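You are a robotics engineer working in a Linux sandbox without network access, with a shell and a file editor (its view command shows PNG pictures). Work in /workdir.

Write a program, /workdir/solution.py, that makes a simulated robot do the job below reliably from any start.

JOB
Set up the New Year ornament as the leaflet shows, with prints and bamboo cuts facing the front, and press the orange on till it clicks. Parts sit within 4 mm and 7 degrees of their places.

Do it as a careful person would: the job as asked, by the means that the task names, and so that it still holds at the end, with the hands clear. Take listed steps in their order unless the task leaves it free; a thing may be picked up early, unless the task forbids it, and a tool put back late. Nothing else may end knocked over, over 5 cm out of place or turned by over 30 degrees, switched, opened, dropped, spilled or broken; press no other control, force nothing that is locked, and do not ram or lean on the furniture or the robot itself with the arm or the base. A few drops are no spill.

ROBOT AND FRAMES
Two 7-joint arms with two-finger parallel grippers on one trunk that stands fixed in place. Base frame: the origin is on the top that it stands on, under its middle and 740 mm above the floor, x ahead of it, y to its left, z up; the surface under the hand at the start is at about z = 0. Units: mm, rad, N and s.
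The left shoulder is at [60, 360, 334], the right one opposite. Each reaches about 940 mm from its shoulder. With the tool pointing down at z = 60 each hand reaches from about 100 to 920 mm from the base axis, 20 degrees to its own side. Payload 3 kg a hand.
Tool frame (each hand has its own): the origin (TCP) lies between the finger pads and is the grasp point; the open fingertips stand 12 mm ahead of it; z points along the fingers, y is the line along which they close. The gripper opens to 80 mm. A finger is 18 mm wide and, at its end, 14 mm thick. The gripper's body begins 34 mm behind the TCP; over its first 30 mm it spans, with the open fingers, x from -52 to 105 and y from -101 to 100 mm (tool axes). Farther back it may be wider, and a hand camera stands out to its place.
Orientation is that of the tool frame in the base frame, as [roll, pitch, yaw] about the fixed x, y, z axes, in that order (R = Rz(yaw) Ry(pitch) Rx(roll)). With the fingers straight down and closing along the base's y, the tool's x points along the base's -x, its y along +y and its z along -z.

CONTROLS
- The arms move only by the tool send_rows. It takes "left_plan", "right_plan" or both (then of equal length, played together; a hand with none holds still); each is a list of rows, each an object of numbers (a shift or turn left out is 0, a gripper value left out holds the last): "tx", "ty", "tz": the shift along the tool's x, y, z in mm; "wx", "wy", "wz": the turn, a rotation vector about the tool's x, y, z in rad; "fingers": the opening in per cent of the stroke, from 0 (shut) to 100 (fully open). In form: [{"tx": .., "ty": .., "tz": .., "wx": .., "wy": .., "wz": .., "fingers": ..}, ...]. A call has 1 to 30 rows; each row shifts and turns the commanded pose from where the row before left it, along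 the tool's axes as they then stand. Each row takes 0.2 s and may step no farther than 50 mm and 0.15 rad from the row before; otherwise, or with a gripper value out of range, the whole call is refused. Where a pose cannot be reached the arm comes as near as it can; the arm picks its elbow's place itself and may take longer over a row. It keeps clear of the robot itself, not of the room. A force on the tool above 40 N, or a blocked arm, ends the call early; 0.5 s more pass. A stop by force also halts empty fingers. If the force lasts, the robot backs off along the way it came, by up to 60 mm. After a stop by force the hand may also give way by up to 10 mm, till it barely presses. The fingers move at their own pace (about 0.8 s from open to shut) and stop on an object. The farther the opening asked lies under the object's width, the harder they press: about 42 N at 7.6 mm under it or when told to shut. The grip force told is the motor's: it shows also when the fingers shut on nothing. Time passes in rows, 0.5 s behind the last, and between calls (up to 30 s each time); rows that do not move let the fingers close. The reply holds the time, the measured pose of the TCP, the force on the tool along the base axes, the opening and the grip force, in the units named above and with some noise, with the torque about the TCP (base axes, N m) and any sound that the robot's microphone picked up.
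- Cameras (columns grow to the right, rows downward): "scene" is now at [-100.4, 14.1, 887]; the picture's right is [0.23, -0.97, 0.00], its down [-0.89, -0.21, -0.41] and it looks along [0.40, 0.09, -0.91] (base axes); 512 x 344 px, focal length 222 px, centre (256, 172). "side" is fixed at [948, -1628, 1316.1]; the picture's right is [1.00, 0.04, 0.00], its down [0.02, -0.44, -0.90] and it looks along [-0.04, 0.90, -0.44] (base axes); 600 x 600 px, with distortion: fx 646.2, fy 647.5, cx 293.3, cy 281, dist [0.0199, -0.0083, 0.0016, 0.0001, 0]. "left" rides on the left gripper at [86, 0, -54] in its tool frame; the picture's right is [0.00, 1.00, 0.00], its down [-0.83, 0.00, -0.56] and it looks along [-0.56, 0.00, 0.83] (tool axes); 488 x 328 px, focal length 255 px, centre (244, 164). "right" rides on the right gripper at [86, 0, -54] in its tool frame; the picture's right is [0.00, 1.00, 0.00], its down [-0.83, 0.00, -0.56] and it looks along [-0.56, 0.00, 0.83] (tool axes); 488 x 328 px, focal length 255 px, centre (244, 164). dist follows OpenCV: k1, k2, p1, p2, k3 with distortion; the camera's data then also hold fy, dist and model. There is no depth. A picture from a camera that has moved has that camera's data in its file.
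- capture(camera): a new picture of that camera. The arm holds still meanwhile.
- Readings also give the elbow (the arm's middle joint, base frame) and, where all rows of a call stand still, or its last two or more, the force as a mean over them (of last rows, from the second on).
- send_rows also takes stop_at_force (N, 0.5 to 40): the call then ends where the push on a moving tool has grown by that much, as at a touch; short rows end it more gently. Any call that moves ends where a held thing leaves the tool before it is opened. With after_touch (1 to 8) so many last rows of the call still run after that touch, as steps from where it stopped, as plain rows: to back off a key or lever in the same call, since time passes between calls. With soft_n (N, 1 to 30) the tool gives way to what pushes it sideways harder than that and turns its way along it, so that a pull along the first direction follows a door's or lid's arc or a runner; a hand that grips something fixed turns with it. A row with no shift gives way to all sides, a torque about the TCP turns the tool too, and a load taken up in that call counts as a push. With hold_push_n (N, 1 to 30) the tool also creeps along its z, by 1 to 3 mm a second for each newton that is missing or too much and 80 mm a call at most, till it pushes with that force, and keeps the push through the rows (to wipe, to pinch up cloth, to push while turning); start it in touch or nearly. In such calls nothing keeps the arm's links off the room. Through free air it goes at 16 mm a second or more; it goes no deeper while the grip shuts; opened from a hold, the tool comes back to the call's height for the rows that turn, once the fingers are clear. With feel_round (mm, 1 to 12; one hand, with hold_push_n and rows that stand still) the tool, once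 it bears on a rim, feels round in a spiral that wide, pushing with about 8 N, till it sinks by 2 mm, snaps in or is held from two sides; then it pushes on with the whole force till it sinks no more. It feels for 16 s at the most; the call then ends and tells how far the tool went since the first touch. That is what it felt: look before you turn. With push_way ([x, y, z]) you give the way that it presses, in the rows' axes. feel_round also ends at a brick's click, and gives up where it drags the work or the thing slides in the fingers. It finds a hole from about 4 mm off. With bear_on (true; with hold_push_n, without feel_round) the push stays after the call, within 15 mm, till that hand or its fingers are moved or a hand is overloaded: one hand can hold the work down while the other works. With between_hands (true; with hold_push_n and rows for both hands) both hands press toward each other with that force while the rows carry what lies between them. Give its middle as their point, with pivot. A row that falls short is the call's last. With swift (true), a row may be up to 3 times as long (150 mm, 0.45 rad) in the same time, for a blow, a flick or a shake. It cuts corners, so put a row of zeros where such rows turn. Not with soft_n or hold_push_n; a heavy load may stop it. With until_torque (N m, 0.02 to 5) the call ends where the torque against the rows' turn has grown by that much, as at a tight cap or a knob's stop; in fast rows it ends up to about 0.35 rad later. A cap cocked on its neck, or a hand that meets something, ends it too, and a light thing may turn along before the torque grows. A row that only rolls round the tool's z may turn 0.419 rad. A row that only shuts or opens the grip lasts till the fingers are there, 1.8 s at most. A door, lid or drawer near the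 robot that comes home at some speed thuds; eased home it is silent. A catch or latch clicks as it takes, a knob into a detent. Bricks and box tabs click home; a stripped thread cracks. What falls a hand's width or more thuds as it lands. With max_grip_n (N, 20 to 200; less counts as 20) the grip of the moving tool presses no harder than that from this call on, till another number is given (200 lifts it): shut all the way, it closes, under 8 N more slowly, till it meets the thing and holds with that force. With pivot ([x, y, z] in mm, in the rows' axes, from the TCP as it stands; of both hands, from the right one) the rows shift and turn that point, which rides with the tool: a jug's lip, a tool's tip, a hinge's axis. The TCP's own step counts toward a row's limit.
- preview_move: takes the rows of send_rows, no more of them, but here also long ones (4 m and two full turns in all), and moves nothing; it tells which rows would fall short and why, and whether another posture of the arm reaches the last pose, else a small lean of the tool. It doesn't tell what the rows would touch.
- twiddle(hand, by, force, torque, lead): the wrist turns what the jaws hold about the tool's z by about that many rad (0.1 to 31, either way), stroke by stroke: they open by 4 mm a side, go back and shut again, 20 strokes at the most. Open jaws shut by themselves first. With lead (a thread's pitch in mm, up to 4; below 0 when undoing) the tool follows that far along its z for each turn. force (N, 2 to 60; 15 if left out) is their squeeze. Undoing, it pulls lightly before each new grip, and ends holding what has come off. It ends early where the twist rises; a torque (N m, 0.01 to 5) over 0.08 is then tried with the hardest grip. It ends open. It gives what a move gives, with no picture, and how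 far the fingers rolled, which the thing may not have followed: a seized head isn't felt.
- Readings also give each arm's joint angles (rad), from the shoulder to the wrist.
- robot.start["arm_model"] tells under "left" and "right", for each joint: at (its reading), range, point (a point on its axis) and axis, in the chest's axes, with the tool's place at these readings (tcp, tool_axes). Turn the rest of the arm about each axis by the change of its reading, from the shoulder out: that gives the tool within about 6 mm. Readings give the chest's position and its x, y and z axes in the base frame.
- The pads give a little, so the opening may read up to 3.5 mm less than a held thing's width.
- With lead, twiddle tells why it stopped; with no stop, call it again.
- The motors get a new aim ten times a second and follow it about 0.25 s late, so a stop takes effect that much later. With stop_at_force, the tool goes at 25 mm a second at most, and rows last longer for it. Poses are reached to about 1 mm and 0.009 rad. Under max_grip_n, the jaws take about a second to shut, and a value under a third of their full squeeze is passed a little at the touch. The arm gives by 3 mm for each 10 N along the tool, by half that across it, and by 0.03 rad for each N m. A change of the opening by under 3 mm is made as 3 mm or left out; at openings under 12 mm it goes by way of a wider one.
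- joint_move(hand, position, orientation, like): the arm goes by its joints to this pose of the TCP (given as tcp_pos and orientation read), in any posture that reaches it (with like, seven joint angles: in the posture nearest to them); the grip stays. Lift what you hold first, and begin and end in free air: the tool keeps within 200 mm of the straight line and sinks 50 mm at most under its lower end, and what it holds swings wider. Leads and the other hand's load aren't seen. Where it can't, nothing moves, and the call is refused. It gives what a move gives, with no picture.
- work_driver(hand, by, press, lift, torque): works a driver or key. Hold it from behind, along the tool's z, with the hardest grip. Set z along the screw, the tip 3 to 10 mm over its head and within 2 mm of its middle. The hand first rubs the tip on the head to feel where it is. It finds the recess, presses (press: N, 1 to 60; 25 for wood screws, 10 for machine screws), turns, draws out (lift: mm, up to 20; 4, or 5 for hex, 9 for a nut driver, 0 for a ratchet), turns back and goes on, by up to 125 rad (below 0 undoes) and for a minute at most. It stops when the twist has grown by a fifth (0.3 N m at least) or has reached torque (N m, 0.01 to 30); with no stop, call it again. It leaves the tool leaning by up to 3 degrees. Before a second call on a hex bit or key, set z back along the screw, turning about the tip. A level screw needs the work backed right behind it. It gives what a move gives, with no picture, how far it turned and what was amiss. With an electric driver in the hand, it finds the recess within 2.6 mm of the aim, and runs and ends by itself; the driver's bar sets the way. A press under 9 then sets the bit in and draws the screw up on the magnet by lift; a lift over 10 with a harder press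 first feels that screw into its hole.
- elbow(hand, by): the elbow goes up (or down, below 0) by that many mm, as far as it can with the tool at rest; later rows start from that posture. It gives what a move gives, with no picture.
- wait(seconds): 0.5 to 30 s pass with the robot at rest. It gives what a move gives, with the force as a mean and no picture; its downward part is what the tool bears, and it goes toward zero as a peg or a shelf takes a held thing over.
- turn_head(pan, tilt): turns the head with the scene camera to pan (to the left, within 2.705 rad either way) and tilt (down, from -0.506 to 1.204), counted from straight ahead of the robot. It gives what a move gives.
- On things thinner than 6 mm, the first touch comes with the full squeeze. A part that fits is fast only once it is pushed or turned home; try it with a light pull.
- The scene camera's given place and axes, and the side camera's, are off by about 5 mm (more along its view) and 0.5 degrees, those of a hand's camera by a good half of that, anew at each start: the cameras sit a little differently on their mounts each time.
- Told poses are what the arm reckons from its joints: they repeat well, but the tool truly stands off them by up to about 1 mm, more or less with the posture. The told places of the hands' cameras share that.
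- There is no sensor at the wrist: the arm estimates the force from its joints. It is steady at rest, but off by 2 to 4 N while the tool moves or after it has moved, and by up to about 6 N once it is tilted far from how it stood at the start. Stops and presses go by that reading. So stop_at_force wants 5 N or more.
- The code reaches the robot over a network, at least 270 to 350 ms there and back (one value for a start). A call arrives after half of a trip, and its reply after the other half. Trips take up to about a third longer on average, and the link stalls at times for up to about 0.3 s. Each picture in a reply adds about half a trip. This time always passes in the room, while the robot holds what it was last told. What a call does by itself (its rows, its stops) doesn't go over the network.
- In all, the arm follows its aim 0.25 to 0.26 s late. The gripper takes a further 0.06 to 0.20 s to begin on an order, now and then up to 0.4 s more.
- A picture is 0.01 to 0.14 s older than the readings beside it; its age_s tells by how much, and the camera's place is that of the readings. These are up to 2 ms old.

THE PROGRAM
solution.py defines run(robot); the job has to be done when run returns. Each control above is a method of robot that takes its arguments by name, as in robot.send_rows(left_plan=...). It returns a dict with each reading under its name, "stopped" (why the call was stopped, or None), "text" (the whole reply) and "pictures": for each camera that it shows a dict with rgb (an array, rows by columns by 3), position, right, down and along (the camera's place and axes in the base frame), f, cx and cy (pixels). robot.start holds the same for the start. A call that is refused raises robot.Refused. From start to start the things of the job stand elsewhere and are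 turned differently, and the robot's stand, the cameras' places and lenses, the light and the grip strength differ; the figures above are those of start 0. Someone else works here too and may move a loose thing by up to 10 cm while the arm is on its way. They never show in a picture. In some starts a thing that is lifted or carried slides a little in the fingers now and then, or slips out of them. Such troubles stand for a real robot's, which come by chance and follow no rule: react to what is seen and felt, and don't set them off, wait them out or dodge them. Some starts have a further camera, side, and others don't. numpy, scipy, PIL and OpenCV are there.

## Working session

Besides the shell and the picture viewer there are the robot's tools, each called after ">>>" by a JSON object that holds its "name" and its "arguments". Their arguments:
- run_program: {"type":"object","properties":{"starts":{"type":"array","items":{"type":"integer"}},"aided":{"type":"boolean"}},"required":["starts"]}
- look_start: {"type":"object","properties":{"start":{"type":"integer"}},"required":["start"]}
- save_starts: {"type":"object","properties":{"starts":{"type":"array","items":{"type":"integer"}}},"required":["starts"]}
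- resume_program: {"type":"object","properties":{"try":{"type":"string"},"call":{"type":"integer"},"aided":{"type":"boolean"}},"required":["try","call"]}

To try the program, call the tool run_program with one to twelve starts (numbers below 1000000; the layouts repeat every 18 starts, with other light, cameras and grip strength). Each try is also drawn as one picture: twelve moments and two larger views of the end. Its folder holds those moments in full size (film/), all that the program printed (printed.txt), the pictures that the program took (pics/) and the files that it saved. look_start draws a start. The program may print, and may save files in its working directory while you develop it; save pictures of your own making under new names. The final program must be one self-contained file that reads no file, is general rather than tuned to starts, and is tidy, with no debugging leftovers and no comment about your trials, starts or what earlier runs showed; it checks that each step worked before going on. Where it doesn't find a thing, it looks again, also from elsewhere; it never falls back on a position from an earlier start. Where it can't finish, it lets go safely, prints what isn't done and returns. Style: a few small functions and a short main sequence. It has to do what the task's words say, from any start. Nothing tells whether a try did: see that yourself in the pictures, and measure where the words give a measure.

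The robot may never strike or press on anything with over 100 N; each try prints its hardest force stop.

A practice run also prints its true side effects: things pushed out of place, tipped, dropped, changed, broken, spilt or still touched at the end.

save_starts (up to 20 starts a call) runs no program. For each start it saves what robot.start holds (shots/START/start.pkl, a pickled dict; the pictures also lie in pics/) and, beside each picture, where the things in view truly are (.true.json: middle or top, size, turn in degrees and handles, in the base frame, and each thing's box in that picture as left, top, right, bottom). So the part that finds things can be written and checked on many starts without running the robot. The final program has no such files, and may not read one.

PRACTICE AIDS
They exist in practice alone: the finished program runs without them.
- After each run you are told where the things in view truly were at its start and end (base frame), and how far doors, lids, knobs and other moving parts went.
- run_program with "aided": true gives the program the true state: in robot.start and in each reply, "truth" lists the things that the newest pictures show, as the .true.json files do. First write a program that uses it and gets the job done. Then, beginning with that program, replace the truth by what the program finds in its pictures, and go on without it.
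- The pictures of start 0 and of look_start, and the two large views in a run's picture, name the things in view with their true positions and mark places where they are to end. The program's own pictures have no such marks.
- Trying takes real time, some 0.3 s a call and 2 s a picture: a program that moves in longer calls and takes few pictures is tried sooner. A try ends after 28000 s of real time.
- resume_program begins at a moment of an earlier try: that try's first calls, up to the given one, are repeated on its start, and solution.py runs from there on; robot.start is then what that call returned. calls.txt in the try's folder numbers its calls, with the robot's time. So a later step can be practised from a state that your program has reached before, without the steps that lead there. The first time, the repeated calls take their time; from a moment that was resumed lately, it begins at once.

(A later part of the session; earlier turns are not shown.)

```bash
cd /workdir && ls && wc -l src/*.py && cat src/a_base.py src/b_shape.py src/c_parts.py
```

```text
__pycache__
_joined.py
build.py
calib.py
dev_log.py
dev_survey.py
devlib.py
dims.py
kin.py
lay.py
lib.py
m1.py
m2.py
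measure.py
mont.py
o1.txt
o2.txt
old
ortho.py
pics
runs
shots
solution.py
src
start0
t1.py
t10.py
t11.py
t12.py
t13.py
t2.py
t3.py
t4.py
t5.py
t6.py
t7.py
t8.py
t9.py
   88 src/a_base.py
  119 src/b_shape.py
  137 src/c_parts.py
  226 src/d_vision.py
  102 src/e_arm.py
  224 src/f_motion.py
  171 src/g_find.py
   85 src/h_grasp.py
  194 src/i_job.py
 1346 total
"""Sets up the New Year ornament.

Every thing is known as a small mesh. The hands' cameras find the meshes by colour and fit them by their
edges. One hand carries a part while the other hand's camera watches it go into its place.
Lengths are in mm and angles in rad; a pose is a 4 x 4 matrix, and the front of a thing is its -y.
"""
import copy
import itertools

import cv2
import numpy as np
from scipy.sparse.csgraph import dijkstra
from scipy.spatial import ConvexHull
from scipy.spatial.transform import Rotation

DEG = np.pi / 180
X, Y, Z = np.eye(3)
DICE = np.random.default_rng(0)


class Trouble(Exception):
    """A step did not work out."""


# ---------------------------------------------------------------- poses

def frame(axes, origin):
    """Poses from rotation matrices and origins."""
    T = np.zeros(np.broadcast_shapes(np.shape(axes)[:-2], np.shape(origin)[:-1]) + (4, 4))
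    T[..., :3, :3], T[..., :3, 3], T[..., 3, 3] = axes, origin, 1
    return T


def spin(axis, angle):
    """Rotation matrices about a unit axis."""
    K, angle = np.cross(np.eye(3), axis), np.asarray(angle)[..., None, None]
    return np.eye(3) + np.sin(angle) * K + (1 - np.cos(angle)) * (K @ K)


def pose(shift=(0, 0, 0), turn=(0, 0, 0)):
    return frame(Rotation.from_rotvec(turn).as_matrix(), shift)


def flat(x=0, y=0, z=0, yaw=0):
    return frame(spin(Z, yaw), np.stack(np.broadcast_arrays(x, y, z), -1))


def inv(T):
    axes = np.swapaxes(T[..., :3, :3], -1, -2)
    return frame(axes, -(axes @ T[..., :3, 3:])[..., 0])


def apply(T, points):
    """The points (or one point) as carried by each pose."""
    if np.ndim(points) == 1:
        return T[..., :3, :3] @ points + T[..., :3, 3]
    return points @ np.swapaxes(T[..., :3, :3], -1, -2) + T[..., None, :3, 3]


def twist(T):
    """Shift and rotation vector of a pose."""
    return np.r_[T[:3, 3], Rotation.from_matrix(T[:3, :3]).as_rotvec()]


def apart(A, B):
    """Distance and angle between two poses."""
    return norm(twist(inv(A) @ B).reshape(2, 3))


def yaw_of(T):
    return np.arctan2(T[1, 0] - T[0, 1], T[0, 0] + T[1, 1])


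def dot(a, b):
    return np.einsum('...k,...k->...', a, b)


def norm(v):
    return np.sqrt(dot(v, v))


def unit(v):
    return v / np.maximum(norm(v), 1e-9)[..., None]


def grid(*values):
    """All combinations of the values, a row each."""
    return np.array(list(itertools.product(*values)), float)
# ---------------------------------------------------------------- meshes and blocks

def circle(r, n=32):
    a = np.arange(n) * 2 * np.pi / n
    return r * np.c_[np.cos(a), np.sin(a)]


def arc(r, half_angle, n=13):
    """Points on a circle, left and right of its top."""
    a = np.linspace(half_angle, -half_angle, n)
    return r * np.c_[np.sin(a), np.cos(a)]


def rect(a, b):
    return np.array([[a, -b], [a, b], [-a, b], [-a, -b]], float)


def octagon(half, cut):
    corner = np.array([[half, half - cut], [half - cut, half]])
    return np.vstack([corner @ spin(Z, k * np.pi / 2)[:2, :2].T for k in range(4)])


def loft(*rows, at=np.eye(4)):
    """A skin over rows of (outline, height, colour up to the next outline), running out, up and in."""
    points = np.array([np.c_[line, np.broadcast_to(z, len(line))] for line, z, _ in rows])
    return apply(at, points), np.array([colour for _, _, colour in rows[:-1]], float)


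def lathe(*rows, at=np.eye(4), n=32):
    return loft(*[(circle(r, n), z, colour) for r, z, colour in rows], at=at)


def slab(line, low, high, side, top=None, at=np.eye(4)):
    top, hub = top or side, line * 0 + line.mean(0)
    return loft((hub, low, side), (line, low, side), (line, high, top), (hub, high, top), at=at)


def tube(outer, inner, low, high, side, top, inside, at=np.eye(4)):
    rows = (outer, low, side), (outer, high, top), (inner, high, inside), (inner, low, top), (outer, low, top)
    return loft(*rows, at=at)


def cast(faces, rays):
    """The nearest triangle along each ray from the origin, and 1 / its depth (0 for a miss)."""
    if not len(faces):
        return np.zeros(len(rays), int), np.zeros(len(rays))
    solve = np.linalg.inv(faces).transpose(2, 0, 1).astype(np.float32)
    a, b, c = rays.astype(np.float32) @ solve.transpose(0, 2, 1)
    nearness = (a + b + c) * (np.minimum(np.minimum(a, b), c) >= 0)
    return nearness.argmax(1), nearness.max(1)


class Shape:
    """Coloured triangles, the edges that may show in a picture, and dots spread over the surface."""
    SIDES = unit(np.delete(grid(*[(-1, 0, 1)] * 3), 13, 0))

    def __init__(self, *skins):
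        faces, colours, ends, sides, marked = [], [], [], [], []
        for points, colour in skins:
            ahead = np.roll(points, -1, 1)
            normal = unit(np.cross(ahead[1:] - points[:-1], points[1:] - ahead[:-1]))
            for corners in ((points[:-1], ahead[:-1], ahead[1:]), (points[:-1], ahead[1:], points[1:])):
                faces.append(np.stack(corners, 2).reshape(-1, 3, 3))
                colours.append(np.repeat(colour, points.shape[1], 0))
            change = np.r_[True, (colour[1:] != colour[:-1]).any(1), True]
            padded = np.concatenate([normal[:1], normal, normal[-1:]])
            ends += [np.stack([points, ahead], 2), np.stack([points[:-1], points[1:]], 2)]
            sides += [np.stack([padded[:-1], padded[1:]], 2), np.stack([np.roll(normal, 1, 1), normal], 2)]
            marked += [np.repeat(change, points.shape[1]), np.zeros(normal[..., 0].size, bool)]
        faces, colours = np.concatenate(faces), np.concatenate(colours)
        span = np.cross(faces[:, 1] - faces[:, 0], faces[:, 2] - faces[:, 0]) / 2
        real = norm(span) > 1e-6
        self.faces, self.colours, self.normals = faces[real], colours[real], unit(span[real])
        self.ends, self.sides = (np.concatenate([a.reshape(-1, 2, 3) for a in part]) for part in (ends, sides))
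        self.marked = np.concatenate(marked) | (dot(self.sides[:, 0], self.sides[:, 1]) < 0.75)
        self.corners = np.unique(self.faces.reshape(-1, 3).round(1), axis=0)
        self.middle = (self.corners.min(0) + self.corners.max(0)) / 2
        self.radius = norm(self.corners - self.middle).max()
        self.scatter(norm(span[real]))

    def scatter(self, areas, n=1500):
        """Spreads the dots evenly, and notes for each of SIDES which of them the shape does not hide from there."""
        a, b, c = np.outer([0.8191725, 0.6710436, 0.5497005], np.arange(n) + 0.5) % 1
        which = np.searchsorted(np.cumsum(areas), a * areas.sum())
        self.dots = np.einsum('cn,nck->nk', [1 - b ** 0.5, b ** 0.5 * c, b ** 0.5 * (1 - c)], self.faces[which])
        self.dot_faces, self.area, self.shown = which, areas.sum(), np.zeros((len(self.SIDES), n), bool)
        for side, shown in zip(self.SIDES, self.shown):
            eye = self.middle + 6 * self.radius * side
            faces, rays = self.faces - eye, self.dots - eye
            nearness = cast(faces[dot(self.normals, faces[:, 0]) < -1e-3], rays)[1]
            shown[:] = (nearness < 1 + 0.05 / norm(rays)) | (abs(dot(self.normals[which], unit(rays)) - 0.1) < 0.2)

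    def lit(self, T, faces):
        """The faces' colours under light from above."""
        return self.colours[faces] * (1 - np.outer(1 - self.normals[faces] @ T[2, :3], [0.31, 0.365, 0.44]))


def block(a, b, low, high, at=np.eye(4), corner=0, wall=1000):
    """Something to keep clear of: a box of half sizes a and b, perhaps with round corners or hollow."""
    return at @ flat(z=(low + high) / 2), np.array([a, b, (high - low) / 2]), corner, wall


def drum(r, low, high, at=np.eye(4)):
    return block(r, r, low, high, at, corner=r)


def clearance(spheres, blocks, floor=0, far=50):
    """Least distance of each set of balls from the blocks and a level floor, up to `far`."""
    centres, radii = spheres.reshape(-1, 4)[:, :3], spheres.reshape(-1, 4)[:, 3]
    least = np.minimum(centres[:, 2] - radii - floor, far)
    low = np.flatnonzero(centres[:, 2] - radii < far + max((T[2, 3] + abs(T[2, :3]) @ h for T, h, _, _ in blocks)))
    for T, half, corner, wall in blocks:
        near = low[norm(centres[low] - T[:3, 3]) - radii[low] < norm(half) + far]
        x, y, z = (abs((centres[near] - T[:3, 3]) @ T[:3, :3]) - half + [corner, corner, 0]).T
        side = np.where((x > 0) & (y > 0), np.hypot(x, y), np.maximum(x, y)) - corner
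        side = np.maximum(side, -side - wall)
        distance = np.where((side > 0) & (z > 0), np.hypot(side, z), np.maximum(side, z))
        least[near] = np.minimum(least[near], distance - radii[near])
    return least.reshape(spheres.shape[:-1]).min(-1)
# ---------------------------------------------------------------- the things

PAD = 55
TABLE, BLACK, INK, WHITE, PAPER = (190, 165, 125), (51, 51, 51), (70, 60, 50), (209, 210, 206), (197, 193, 189)
GOLD, BRASS, GILT, RED, ORANGE = (190, 155, 72), (74, 58, 30), (210, 164, 77), (185, 60, 55), (195, 116, 48)
WOOD, BEECH, DIM_WOOD, BROWN = (187, 168, 130), (160, 133, 97), (128, 113, 86), (140, 110, 75)
STRAW, ROPE, CREAM = (160, 134, 85), (85, 72, 44), (196, 186, 153)
GREEN, PINE, CUT, PITH = (75, 129, 62), (46, 62, 43), (218, 215, 172), (180, 172, 122)
UPRIGHT = pose(turn=(np.pi / 2, 0, 0))
LEAN = pose((0, -96, 0), (65 * DEG, 0, 0))
POLES = ((0, 6, 91.5), (-5.3, -3, 73.5), (5.3, -3, 59.5))
ALL_ROUND, ACROSS, ALONG = range(0, 360, 15), (0, 180), (90, 270)


class Kind:
    """A mesh, its blocks, and its holds: (point, width, headings of the hand, dislike).

    `period` is the turn in degrees after which it looks the same, 0 for a round thing; `yaws` are the ways
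    it may face."""

    def __init__(self, name, skins, blocks, holds=(), period=360, yaws=None):
        self.name, self.skins, self.blocks, self.holds, self.period = name, skins, blocks, holds, period
        self.shape, self.yaws = Shape(*skins), np.array(yaws or range(0, period or 1, 15)) * DEG


def clips(y, low, high, side, top):
    return [slab(rect(10, 1.7), low, high, side, top, flat(x, y + k)) for x in (-60, 60) for k in (-4.8, 4.8)]


def turned(colour, radii, heights):
    return lathe(*[(r, z, colour) for r, z in zip(radii, heights)], n=40)


def pole(x, y, z):
    outer, inner = circle(5.2, 16), circle(3.3, 16)
    return loft((outer, 27, GREEN), (outer, z + 1.6 * outer[:, 1], CUT), (inner, z + 1.6 * inner[:, 1], PITH),
                (inner * 0, z, PITH), at=flat(x, y))


def hold_on_poles(heading):
    across = spin(Z, heading * DEG)[:, 1]
    offsets = np.array(POLES) @ across
    return 56 * Z + across * (offsets.max() + offsets.min()) / 2, np.ptp(offsets) + 10.4, [heading], heading % 60 / 60


BOARD = Kind('board', [
    slab(rect(137.8, 81.8), -1, 13, BLACK), slab(octagon(22.8, 5), 14, 21, BLACK), *clips(70, 14, 31, BRASS, GOLD),
    *[tube(circle(r + 2), circle(r), 14, 22, BRASS, GOLD, BRASS, flat(x, y))
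      for x, y, r in ((-100, 18, 19), (100, 18, 19), (80, -50, 17))],
    tube(rect(16.5, 6), rect(14.4, 3.9), 14, 26, BRASS, GOLD, BRASS, flat(-80, -52)),
    *[slab(rect(2.5, 6.4), 14, 26.5, BRASS, GOLD, flat(x, 70)) for x in (-103.5, 103.5)]],
    [block(138, 82, 0, 22), block(106, 7, 0, 32, flat(0, 70)), block(17, 6, 0, 27, flat(-80, -52))])
HOLDER = Kind('holder', [
    slab(rect(130, 45), 0, 8, BEECH), *clips(30, 8, 28, BEECH, BEECH),
    tube(rect(9.5, 5.5), rect(7.3, 3.4), 8, 26, BEECH, BEECH, DIM_WOOD, flat(-50, -30)),
    tube(rect(16.5, 6), rect(14.4, 3.9), 8, 22, BEECH, BEECH, DIM_WOOD, flat(60, -30))],
    [block(130, 45, 0, 28)])
LEAFLET = Kind('leaflet', [
    slab(rect(210, 145.5) + [0, 145.5], -1.5, 0, PAPER, at=LEAN), slab(rect(210, 96), 0, 1.5, (163, 155, 144))],
    [block(215, 150, -60, 6, LEAN @ flat(0, 145.5)), block(215, 60, 0, 170, flat(0, 45))],
    yaws=range(-135, -40, 15))
FOOT = Kind('foot', [
    tube(octagon(27, 7.6), octagon(24, 6), 0, 44, WOOD, WOOD, DIM_WOOD), slab(octagon(24, 6), 0, 0.2, (82, 68, 50))],
    [block(27, 27, 0, 44, corner=8)], [((0, 0, 30), 54, ACROSS + ALONG, 0)], period=90)
SCREEN = Kind('screen', [
    slab(rect(100, 2), 0, 125, (115, 95, 78), INK), slab(rect(97.6, 60) + [0, 62.5], 0, 2.2, GILT, at=UPRIGHT),
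    slab(circle(12.4, 16) + [64.3, 102.5], 2, 2.4, RED, at=UPRIGHT)],
    [block(100, 2, 0, 125)], [((0, 0, 106), 4, ACROSS, 0)])
TRAY = Kind('tray', [
    loft((octagon(0, 0), 8, WOOD), (octagon(50, 16), 8, WOOD), (octagon(50, 16), 25, WOOD),
         (octagon(47, 14.2), 25, DIM_WOOD), (octagon(47, 14.2), 11, BEECH), (octagon(0, 0), 11, BEECH)),
    slab(octagon(22.8, 5), 0, 8, DIM_WOOD), lathe((45, 11.3, RED), (38, 11.3, WHITE), (0, 11.3, WHITE), n=4),
    slab(circle(6, 16), 11, 21.5, WOOD, at=flat(0, -5)),
    tube(rect(9.5, 5.5), rect(7.35, 3.45), 11, 29, (135, 50, 45), RED, (110, 35, 35), flat(0, 38))],
    [block(50, 50, 8, 25, corner=22, wall=3), block(50, 50, 8, 11, corner=22), drum(6, 0, 21.5, flat(0, -5)),
     block(9.5, 5.5, 11, 29, flat(0, 38))],
    [((0, -5, 25.5), 12, ALL_ROUND, 0.5), ((0, -48.5, 25.5), 3, ACROSS, 0),
     ((-48.5, 0, 25.5), 3, ALONG, 0), ((48.5, 0, 25.5), 3, ALONG, 0)])
LARGE = Kind('large mochi', [
    turned(WHITE, (7, 22, 26, 28.5, 29, 28.2, 26.2, 22.5, 14, 4.8, 4.8, 0),
           (0, 0, 2.6, 6.5, 12, 17, 21, 24, 26, 26, 34, 34))],
    [drum(29, 0, 26), drum(5, 0, 34)], [((0, 0, 20), 58, ALL_ROUND, 0)], period=0)
FAN = Kind('fan', [
    slab(np.vstack([[0, 40], arc(56, 58 * DEG) + [0, 50]]), -1.5, 1.5, RED, at=UPRIGHT), slab(rect(5.9, 2), 0, 50, INK),
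    slab(circle(11, 16) + [0, 89], 1, 1.7, GILT, at=UPRIGHT)],
    [block(6, 2, 0, 60), block(30, 1.5, 55, 106), block(48, 1.5, 68, 96)], [((0, 0, 88), 3, ACROSS, 0)])
SMALL = Kind('small mochi', [
    turned(WHITE, (6, 17.3, 20.5, 22.5, 23, 22, 20.5, 17.4, 11, 3.5, 3.5, 0),
           (0, 0, 2.2, 5.5, 10, 14.3, 17.6, 20.2, 22, 22, 29, 29))],
    [drum(23, 0, 22), drum(4, 0, 29)], [((0, 0, 17), 46, ALL_ROUND, 0)], period=0)
FRUIT = Kind('orange', [
    turned(ORANGE, (4, 7, 11, 14, 15.5, 15, 13, 9, 3, 0), (0, 0, 2.5, 6, 11, 16, 20, 23, 24.7, 24.7))],
    [drum(15, 0, 25)], [((0, 0, 16.5), 30, ALL_ROUND, 0)], period=0)
TUB = Kind('tub', [
    lathe((0, 0, STRAW), (17, 0, STRAW), (17.3, 11, ROPE), (17.3, 14, STRAW), (17.3, 24, ROPE), (17.3, 27, STRAW),
          (17, 34, STRAW), (13.8, 34, ROPE), (12.8, 4, (46, 37, 23)), (0, 4, ROPE))],
    [drum(17, 0, 34)], [((0, 0, 26), 34, ALL_ROUND, 0)], period=0)
BAMBOO = Kind('bamboo', [slab(circle(11.5), 0, 27, PINE), *[pole(*p) for p in POLES]],
              [drum(11.5, 0, 36), *[drum(5.2, 0, z + 8, flat(x, y)) for x, y, z in POLES]],
              [hold_on_poles(heading) for heading in range(0, 360, 30)])
BARREL = Kind('barrel', [
    lathe((0, 0, CREAM), (14.3, 0, CREAM), (15.9, 10, BROWN), (15.9, 11.8, CREAM), (16.2, 21, CREAM),
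          (15.5, 32.7, BROWN), (15.5, 34.7, CREAM), (15, 36, CREAM), (0, 36, CREAM)),
    loft(*[(-np.vstack([arc(16.4, 37 * DEG, 9), arc(15, 37 * DEG, 9)[::-1]]), z, RED) for z in (11.8, 32.4)])],
    [drum(16, 0, 36)], [((0, 0, 26), 32, ALL_ROUND, 0)])
PLAQUE = Kind('plaque', [slab(rect(13, 2.5), 0, 66, WOOD)], [block(13, 2.5, 0, 66)],
              [((0, 0, 52), 26, ALONG, 0), ((0, 0, 52), 5, ACROSS, 0)])
SLOTS = {HOLDER: flat(), SCREEN: flat(0, 30, 8), FAN: flat(-50, -30, 8), PLAQUE: flat(60, -30, 8)}
FULL_HOLDER = Kind('holder', [(apply(T, points), colours) for kind, T in SLOTS.items() for points, colours in kind.skins],
                   HOLDER.blocks)


class Node:
    """A pose within a parent's; a fit to pictures may adjust it."""

    def __init__(self, T=np.eye(4), parent=None):
        self.T, self.parent = T, parent

    def chain(self):
        return (self.parent.chain() if self.parent else []) + [self]

    def world(self):
        return self.parent.world() @ self.T if self.parent else self.T

    def attach(self, parent, T=None):
        """Hands it to another parent, at the given pose in the base frame or where it is."""
        T = self.world() if T is None else T
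        self.parent, self.T = parent, inv(parent.world()) @ T if parent else T


class Thing(Node):
    def __init__(self, kind, T=np.eye(4), parent=None):
        super().__init__(T, parent)
        self.kind, self.shape, self.name = kind, kind.shape, kind.name

    def blocks(self):
        return [(self.world() @ T, *rest) for T, *rest in self.kind.blocks]
```

```bash
cd /workdir && cat src/d_vision.py src/e_arm.py
```

```text
# ---------------------------------------------------------------- pictures

def tint(rgb):
    """Brightness and two hues, in units of their usual scatter."""
    r, g, b = np.moveaxis(np.log(np.maximum(np.float32(rgb), 0) + 14), -1, 0)
    hues = 4 * np.arcsinh(7.5 * (r - g) - 0.67), 3.5 * np.arcsinh(5.3 * b - 2.65 * (r + g) + 1.33)
    return np.stack([1.6 * (r + g + b), *hues], -1)


def agreement(a, b):
    """Log likelihood that two tints are of one colour."""
    return np.maximum(-dot(a - b, a - b) / 2, -4)


class Shot:
    """A picture from a hand's camera, with the robot's balls as they then stood and the table's edges."""

    def __init__(self, arm, picture, robot_balls, table):
        self.arm, self.stance, self.balls, self.table = arm, arm.stance, robot_balls, table
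        self.f, self.centre = picture['f'], np.array([picture['cx'], picture['cy']]) - 0.5
        self.image = cv2.GaussianBlur(picture['rgb'].astype(np.float32), (0, 0), 0.5)
        self.size = np.array(self.image.shape[1::-1])

    def balance(self):
        """Scales the colours so that the table looks the same in every camera and light."""
        self.image /= self.arm.gain
        self.tint = tint(self.image)

    def exposed(self, colours):
        """Colours as this camera can show them."""
        return np.minimum(colours, 253 / self.arm.gain)

    def pad_colour(self):
        """The colour of the open fingers' pads, which stay dark where the table is overexposed."""
        pads = grid((7, 9, 11), (-49, -47, -45, 45, 47, 49), (3, 5, 7))
        u, v = self.pixels(apply(inv(self.arm.mount.T), pads)).astype(int).T
        return np.median(self.image[v, u], 0)

    def camera(self):
        return self.stance.T @ self.arm.mount.T

    def view(self, thing):
        return inv(self.camera()) @ thing.world()

    def pixels(self, points):
        return points[..., :2] / np.maximum(points[..., 2:], 1) * self.f + self.centre

    def rays(self, pixels):
        return np.c_[(pixels - self.centre) / self.f, np.ones(len(pixels))]

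    def within(self, pixels):
        return ((pixels > 3) & (pixels < self.size - 4)).all(-1)

    def trace(self, rays, things):
        """Depth and colour of what each ray meets; NaN where the colour is not known."""
        camera, along = self.camera(), unit(rays)
        depth = -camera[2, 3] / np.minimum(rays @ camera[2, :3], -1e-3)
        spot = apply(camera, rays * depth[:, None])
        colour = np.where(on_table(self.table, spot)[:, None], TABLE, np.nan)
        for thing in things:
            view, shape = self.view(thing), thing.shape
            near = np.flatnonzero(norm(np.cross(along, apply(view, shape.middle))) < shape.radius)
            if len(near):
                faces = apply(view, shape.faces.reshape(-1, 3)).reshape(-1, 3, 3)
                front = np.flatnonzero(dot(shape.normals @ view[:3, :3].T, faces[:, 0]) < -1e-3)
                which, nearness = cast(faces[front], rays[near])
                hit = nearness * depth[near] > 1
                depth[near[hit]], colour[near[hit]] = 1 / nearness[hit], shape.lit(thing.world(), front[which[hit]])
        spheres = carried(inv(camera), self.balls)
        spheres = spheres[(norm(spheres[:, :3]) > spheres[:, 3] + 30) & (spheres[:, 2] > 0)].astype(np.float32)
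        ahead = along.astype(np.float32) @ spheres[:, :3].T
        inside = (spheres[:, 3] + 1.5) ** 2 - dot(spheres[:, :3], spheres[:, :3]) + ahead ** 2
        robot = np.where((inside > 0) & (ahead > 0), ahead - np.sqrt(abs(inside)), np.inf).min(1) * along[:, 2]
        colour[robot < depth] = np.nan
        return np.minimum(depth, robot), colour

    def outline(self, thing, things):
        """Points on the edges that a thing should show, their directions, and the colour steps across them."""
        view, shape = self.view(thing), thing.shape
        ends = apply(view, shape.ends.reshape(-1, 3)).reshape(-1, 2, 3)
        facing = dot(shape.sides @ view[:3, :3].T, ends.mean(1)[:, None]) < 0
        edges = np.flatnonzero(facing.any(1) & shape.marked | (facing[:, 0] != facing[:, 1]))
        lengths = norm(ends[edges, 1] - ends[edges, 0]) / np.maximum(ends[edges, :, 2].mean(1), 80) * self.f
        run, step = np.r_[0, np.cumsum(lengths)], max(2, lengths.sum() / 1200)
        marks = np.arange(step / 2, run[-1], step)
        k = np.searchsorted(run, marks) - 1
        first, way = shape.ends[edges[k], 0], np.diff(shape.ends[edges[k]], axis=1)[:, 0]
        points, way = first + way * ((marks - run[k]) / lengths[k])[:, None], unit(way)
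        seen, pixels, normals = self.project(thing, points, way)
        keep = self.within(pixels) & (seen[:, 2] > 25)
        points, way, seen, pixels, normals = (a[keep] for a in (points, way, seen, pixels, normals))
        depth, colour = self.trace(self.rays(np.vstack([pixels + k * normals for k in (0, -0.7, 0.7)])), things)
        keep, (_, before, after) = np.split(depth, 3)[0] > seen[:, 2] - 0.6, np.split(self.exposed(colour), 3)
        return points[keep], way[keep], (after - before)[keep]

    def project(self, thing, points, way):
        """Edge points in the camera's frame, their pixels, and the edges' normals in the picture."""
        view = self.view(thing)
        seen, pixels = apply(view, points), self.pixels(apply(view, points))
        return seen, pixels, unit(self.pixels(apply(view, points + 0.1 * way)) - pixels) @ [[0, -1], [1, 0]]

    def seek(self, pixels, normals, steps, reach):
        """How far along each normal the picture has the expected edge, and how clearly (0 to 1)."""
        s, rows = np.arange(-np.ceil(reach) - 1, np.ceil(reach) + 1.1, 0.5), np.arange(len(pixels))
        line, side = pixels[:, None] + normals[:, None] * s[:, None], (normals @ [[0, 1], [-1, 0]])[:, None]
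        profile = sum(cv2.remap(self.image, np.float32(line + k * side), None, cv2.INTER_CUBIC) for k in (-1, 0, 1)) / 3
        slope, s = profile[:, 2:] - profile[:, :-2], s[2:-2]
        answer = np.where(norm(steps)[:, None] > 45, dot(slope, unit(steps)[:, None]), norm(slope))
        left, middle, right = answer[:, :-2], answer[:, 1:-1], answer[:, 2:]
        peaks = np.where((middle >= left) & (middle > right), middle, 0) * np.exp(-(s / reach) ** 2 / 2)
        best = peaks.argmax(1)
        a, b, c, strength = left[rows, best], middle[rows, best], right[rows, best], peaks[rows, best]
        offset = s[best] + np.clip((a - c) / np.minimum(a - 2 * b + c, -1e-6), -1, 1) / 4
        return offset, np.clip(strength / 25, 0, 1) * (strength > 4)

    def bare_table(self):
        """The points of the table's plane that nothing of the robot hides, and their colours."""
        pixels = grid(*(range(8, n - 8, 6) for n in self.size))
        depth, colour = self.trace(self.rays(pixels), [])
        free = ~np.isnan(colour[:, 0])
        u, v = pixels[free].astype(int).T
        return apply(self.camera(), self.rays(pixels[free]) * depth[free, None]), cv2.blur(self.image, (7, 7))[v, u]

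    def set_backdrop(self, things):
        """Notes for each pixel how near the known things are, and how well they explain its colour."""
        columns, rows = self.size // 4
        depth, colour = self.trace(self.rays(grid(range(rows), range(columns))[:, ::-1] * 4 + 1.5), things)
        self.depth, colour = (cv2.resize(np.float32(a).reshape(rows, columns, -1), tuple(self.size.tolist()),
                                         interpolation=cv2.INTER_NEAREST) for a in (depth, colour))
        fits = [agreement(self.tint, tint(self.exposed(colour * k))) - abs(k - 1) for k in (1.15, 1, 0.8, 0.62)]
        self.explained = np.nan_to_num(np.max(fits, 0), nan=-0.5)

    def bleached(self, things):
        """A copy in which all that the known things don't explain looks like blank paper."""
        self.set_backdrop(things)
        strange = cv2.morphologyEx(np.uint8(self.explained < -2.5), cv2.MORPH_CLOSE, np.ones((13, 13)))
        plain = copy.copy(self)
        plain.image = np.where(strange[..., None], np.float32((150, 145, 140)), self.image)
        plain.tint = tint(plain.image)
        return plain

    def strangeness(self, points):
        """How badly the backdrop explains the pixels around the points (0 to 4); NaN where they are out of view."""
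        seen = apply(inv(self.camera()), points)
        pixels = self.pixels(seen)
        u, v = np.clip(pixels, 0, self.size - 1).astype(int).T
        in_view = self.within(pixels) & (seen[:, 2] > 25) & (seen[:, 2] < self.depth[v, u] + 6)
        return np.where(in_view, -cv2.blur(self.explained, (9, 9))[v, u], np.nan)

    def likeness(self, kind, poses, dots):
        """For each pose, how much better the thing explains the colours than the backdrop, and its area in view."""
        shape, views = kind.shape, np.float32(inv(self.camera()) @ poses)
        score, area = np.zeros((2, len(poses)))
        middle = apply(views, shape.middle)
        which = np.flatnonzero((abs(middle[:, :2]) < middle[:, 2:] * self.size / 2 / self.f + shape.radius).all(1))
        normals = shape.normals[shape.dot_faces[:dots]]
        expected = tint(self.exposed(shape.lit(poses[0], shape.dot_faces[:dots])))
        for part in np.array_split(which, len(which) * dots // 200000 + 1):
            eyes, points = inv(views[part])[:, :3, 3], apply(views[part], np.float32(shape.dots[:dots]))
            pixels, depth = self.pixels(points), np.maximum(points[..., 2], 60)
            u, v = np.moveaxis(np.clip(pixels + 0.5, 0, self.size - 1).astype(int), -1, 0)
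            shown = shape.shown[((eyes - shape.middle) @ shape.SIDES.T).argmax(1), :dots] & self.within(pixels)
            shown &= (depth > 60) & (depth < self.depth[v, u] + 6)
            facing = np.maximum(eyes @ normals.T - dot(normals, shape.dots[:dots]), 0)
            weight = shown * facing * shape.area / dots * self.f ** 2 / (depth * depth * depth)
            gain = agreement(self.tint[v, u], expected) - self.explained[v, u]
            score[part], area[part] = (weight * gain).sum(1), weight.sum(1)
        return score, area


def on_table(table, points):
    return (points[:, :2] @ table[:, :2].T + table[:, 2] < 0).all(1)


def leeway(shift, turn, lift=None, tilt=None):
    """How far a fit may move a node (one sigma, in mm and degrees), along and about its own axes."""
    lift, tilt = lift or shift, tilt or turn
    return np.array([shift, shift, lift, tilt * DEG, tilt * DEG, turn * DEG])


def fit(shots, subjects, things, loose, reaches=(4, 3, 2, 1.5, 1.5)):
    """Adjusts the loose nodes (node: leeway) till the subjects' edges lie on those in the pictures."""
    nodes, outlines = list(loose), {}
    before, sigma = [inv(node.T) for node in nodes], np.concatenate(list(loose.values()))
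    for turn, reach in enumerate(reaches):
        slopes, offsets, weights = [np.zeros((0, len(sigma)))], [[]], [[]]
        for shot, thing in itertools.product(shots, subjects):
            if turn == 0 or reaches[turn - 1] > 3:
                outlines[shot, thing] = shot.outline(thing, things)
            points, way, steps = outlines[shot, thing]
            if not len(points):
                continue
            seen, pixels, normals = shot.project(thing, points, way)
            offset, weight = shot.seek(pixels, normals, steps, reach)
            pull = np.c_[normals, -dot(normals, seen[:, :2]) / seen[:, 2]] * shot.f / seen[:, 2:]
            slope = np.zeros((len(points), len(nodes), 6))
            for sign, chain in ((1, thing.chain()), (-1, (shot.stance, shot.arm.mount))):
                T = inv(shot.camera())
                for node in chain:
                    T = T @ node.T
                    if node in loose:
                        levers = np.cross(seen - T[:3, 3], pull)
                        slope[:, nodes.index(node)] += sign * np.c_[pull @ T[:3, :3], levers @ T[:3, :3]]
            slopes.append(slope.reshape(len(points), -1))
            offsets.append(offset)
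            weights.append(weight)
        J, offset, weight = map(np.concatenate, (slopes, offsets, weights))
        moved, change = np.concatenate([twist(T @ node.T) for T, node in zip(before, nodes)]), np.zeros(len(sigma))
        for scale in reach / np.array([1.5, 2, 3, 4, 4]):
            W = J.T * weight / (1 + ((offset - J @ change) / scale) ** 2)
            change = np.linalg.solve(W @ J + np.diag(sigma ** -2), W @ offset - moved / sigma ** 2)
        for node, step in zip(nodes, change.reshape(-1, 2, 3)):
            node.T = node.T @ pose(*step)


def support(shots, subjects, things):
    """The share of the subjects' strong edges that the pictures show within a pixel, and their number."""
    found = expected = 0
    for shot, thing in itertools.product(shots, subjects):
        points, way, steps = shot.outline(thing, things)
        strong = norm(steps) > 45
        if strong.any():
            _, pixels, normals = shot.project(thing, points[strong], way[strong])
            offset, weight = shot.seek(pixels, normals, steps[strong], 1.5)
            found, expected = found + ((abs(offset) < 1) & (weight > 0.2)).sum(), expected + strong.sum()
    return found / max(expected, 1), expected
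# ---------------------------------------------------------------- the arms' geometry

def balls(radius, centres):
    return np.c_[centres, np.broadcast_to(radius, len(centres))]


def carried(T, spheres):
    """The balls (x, y, z, radius) as carried by each pose."""
    centres = apply(T, spheres[:, :3])
    return np.concatenate([centres, np.broadcast_to(spheres[:, 3:], centres.shape[:-1] + (1,))], -1)


def gap(some, others):
    """Least distance between two sets of balls."""
    between = norm(some[..., :, None, :3] - others[..., None, :, :3])
    return (between - some[..., :, None, 3] - others[..., None, :, 3]).min((-1, -2))


ROUGH_HAND = np.vstack([balls(42, grid([0], [-75, -38, 0, 38, 75], [-68])),
                        balls(24, grid([0], [-45, -15, 15, 45], [-12])),
                        balls(28, [[90, 0, -65], [50, 0, -80], [-38, 0, -62]]),
                        balls(50, [[0, 0, -130], [0, 45, -130]])])
HAND_BODY = np.vstack([balls(12, grid([-12, 12], np.linspace(-95, 95, 15), [-42])),
                       balls(27, grid([0], np.linspace(-84, 82, 10), [-62])),
                       balls(33, grid([0], np.linspace(-78, 76, 7), [-88])),
                       balls(13, grid([-43], [-9, 9], [-53, -71])),
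                       balls(14, grid([82, 99], [-6, 6], [-57, -73])),
                       balls(12, [[40, 0, -87], [55, 0, -81], [70, 0, -76]]),
                       balls(48, [[0, 0, -130], [0, 0, -165]]), balls(34, [[0, 62, -132]])])
FINGER = np.vstack([balls(4.5, grid([-4.7, 0, 4.7], np.linspace(inner, outer, 2 + (outer > 14)), [z]))
                    for z, inner, outer in ((7.7, 4.5, 9.5), (2, 4.5, 10.5), (-4, 5.5, 13), (-10, 9, 16),
                                            (-16, 11, 19), (-23, 10, 22), (-30, 7, 22))])


def hand_balls(tools, openings):
    fingers = [carried(tools @ flat(yaw=yaw) @ flat(y=openings / 2), FINGER) for yaw in (0, np.pi)]
    return np.concatenate([carried(tools, HAND_BODY), *fingers], -2)


def swing(axis, u, v):
    """The angle about the axis that takes u towards v."""
    return np.arctan2(dot(np.cross(u, v), axis), dot(u, v) - dot(u, axis) * dot(v, axis))


def swing_twice(a, b, u, v, branch):
    """The angles about two square axes that take u to v, turning about b first."""
    middle = (dot(v, a)[..., None] * a + dot(u, b)[..., None] * b
              + (branch * np.sqrt(dot(u, u) - dot(v, a) ** 2 - dot(u, b) ** 2))[..., None] * np.cross(a, b))
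    return swing(a, middle, v), swing(b, u, middle)


class Linkage:
    """The joints of one arm, with balls for its links."""

    def __init__(self, start, side):
        model = start['arm_model'][side]
        chest = frame(np.transpose(start['chest axes']), start['chest position'])
        self.at, (self.low, self.high) = np.array(model['at']), np.transpose(model['range'])
        self.points, self.axes = apply(chest, np.array(model['point'])), unit(model['axis'] @ chest[:3, :3].T)
        self.tool_at = chest @ frame(Rotation.from_matrix(np.transpose(model['tool_axes'])).as_matrix(), model['tcp'])
        (shoulder, _, upper, elbow, wrist, _, flange), a = self.points, self.axes
        back, up = a[4] * np.sign(a[4] @ (elbow - wrist)), -self.tool_at[:3, 2]
        inward = -a[5] * np.sign(shoulder[1])
        self.link_balls = [
            (0, balls(66, [shoulder + 60 * a[1], shoulder - 60 * a[1]])),
            (1, balls(62, np.linspace(shoulder, upper, 5)[1:4])),
            (2, balls(66, [elbow + 50 * a[3], elbow - 50 * a[3]])),
            (4, balls(60, [wrist + 340 * back, wrist + 280 * back, wrist + 220 * back])),
            (4, balls([42, 42, 55], [wrist + k * back + j * inward for k, j in ((150, 60), (80, 85), (0, 70))])),
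            (5, balls(54, [wrist, flange + 75 * up, flange + 140 * up]))]

    def turn(self, joint, by):
        axes = spin(self.axes[joint], by)
        return frame(axes, self.points[joint] - axes @ self.points[joint])

    def forward(self, q):
        """The tool's pose and the links' balls for joint angles."""
        links = list(itertools.accumulate((self.turn(j, q[..., j] - self.at[j]) for j in range(7)), np.matmul))
        return links[6] @ self.tool_at, np.concatenate([carried(links[j], b) for j, b in self.link_balls], -2)

    @np.errstate(invalid='ignore')
    def postures(self, tools):
        """A fan of joint angles for each tool pose; NaN where one is out of range."""
        (shoulder, _, _, elbow, wrist, _, _), a = self.points, self.axes
        d7 = np.linspace(self.low[6] + 0.1, self.high[6] - 0.1, 48)[:, None, None] - self.at[6]
        G = (tools @ inv(self.tool_at))[..., None, None, None, :, :] @ self.turn(6, -d7)
        u, v, span = wrist - elbow, shoulder - elbow, apply(inv(G), shoulder) - wrist
        d4 = swing(a[3], u, v) - np.arccos((u @ u + v @ v - dot(span, span)) / (2 * norm(u) * norm(v)))
        both = np.array([1, -1])
        d5, d6 = swing_twice(a[4], a[5], span, apply(self.turn(3, -d4), shoulder) - wrist, both[:, None])
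        R = G[..., :3, :3] @ spin(a[5], -d6) @ spin(a[4], -d5) @ spin(a[3], -d4)
        d1, d2 = swing_twice(a[0], a[1], a[2], R @ a[2], both)
        d3 = swing(a[2], a[3], spin(a[1], -d2) @ spin(a[0], -d1) @ R @ a[3])
        q = np.stack(np.broadcast_arrays(d1, d2, d3, d4, d5, d6, d7), -1) + self.at
        q = ((q - self.low) % (2 * np.pi) + self.low).reshape(tools.shape[:-2] + (-1, 7))
        q[~((q > self.low + 0.05) & (q < self.high - 0.05)).all(-1)] = np.nan
        return q

    def strain(self, q):
        """How awkward a posture is."""
        room = np.minimum(q - self.low, self.high - q)
        return np.exp(-room / 0.2).sum(-1) * 2 + q ** 2 @ [0.03, 0, 0.12, 0, 0.06, 0, 0]
```

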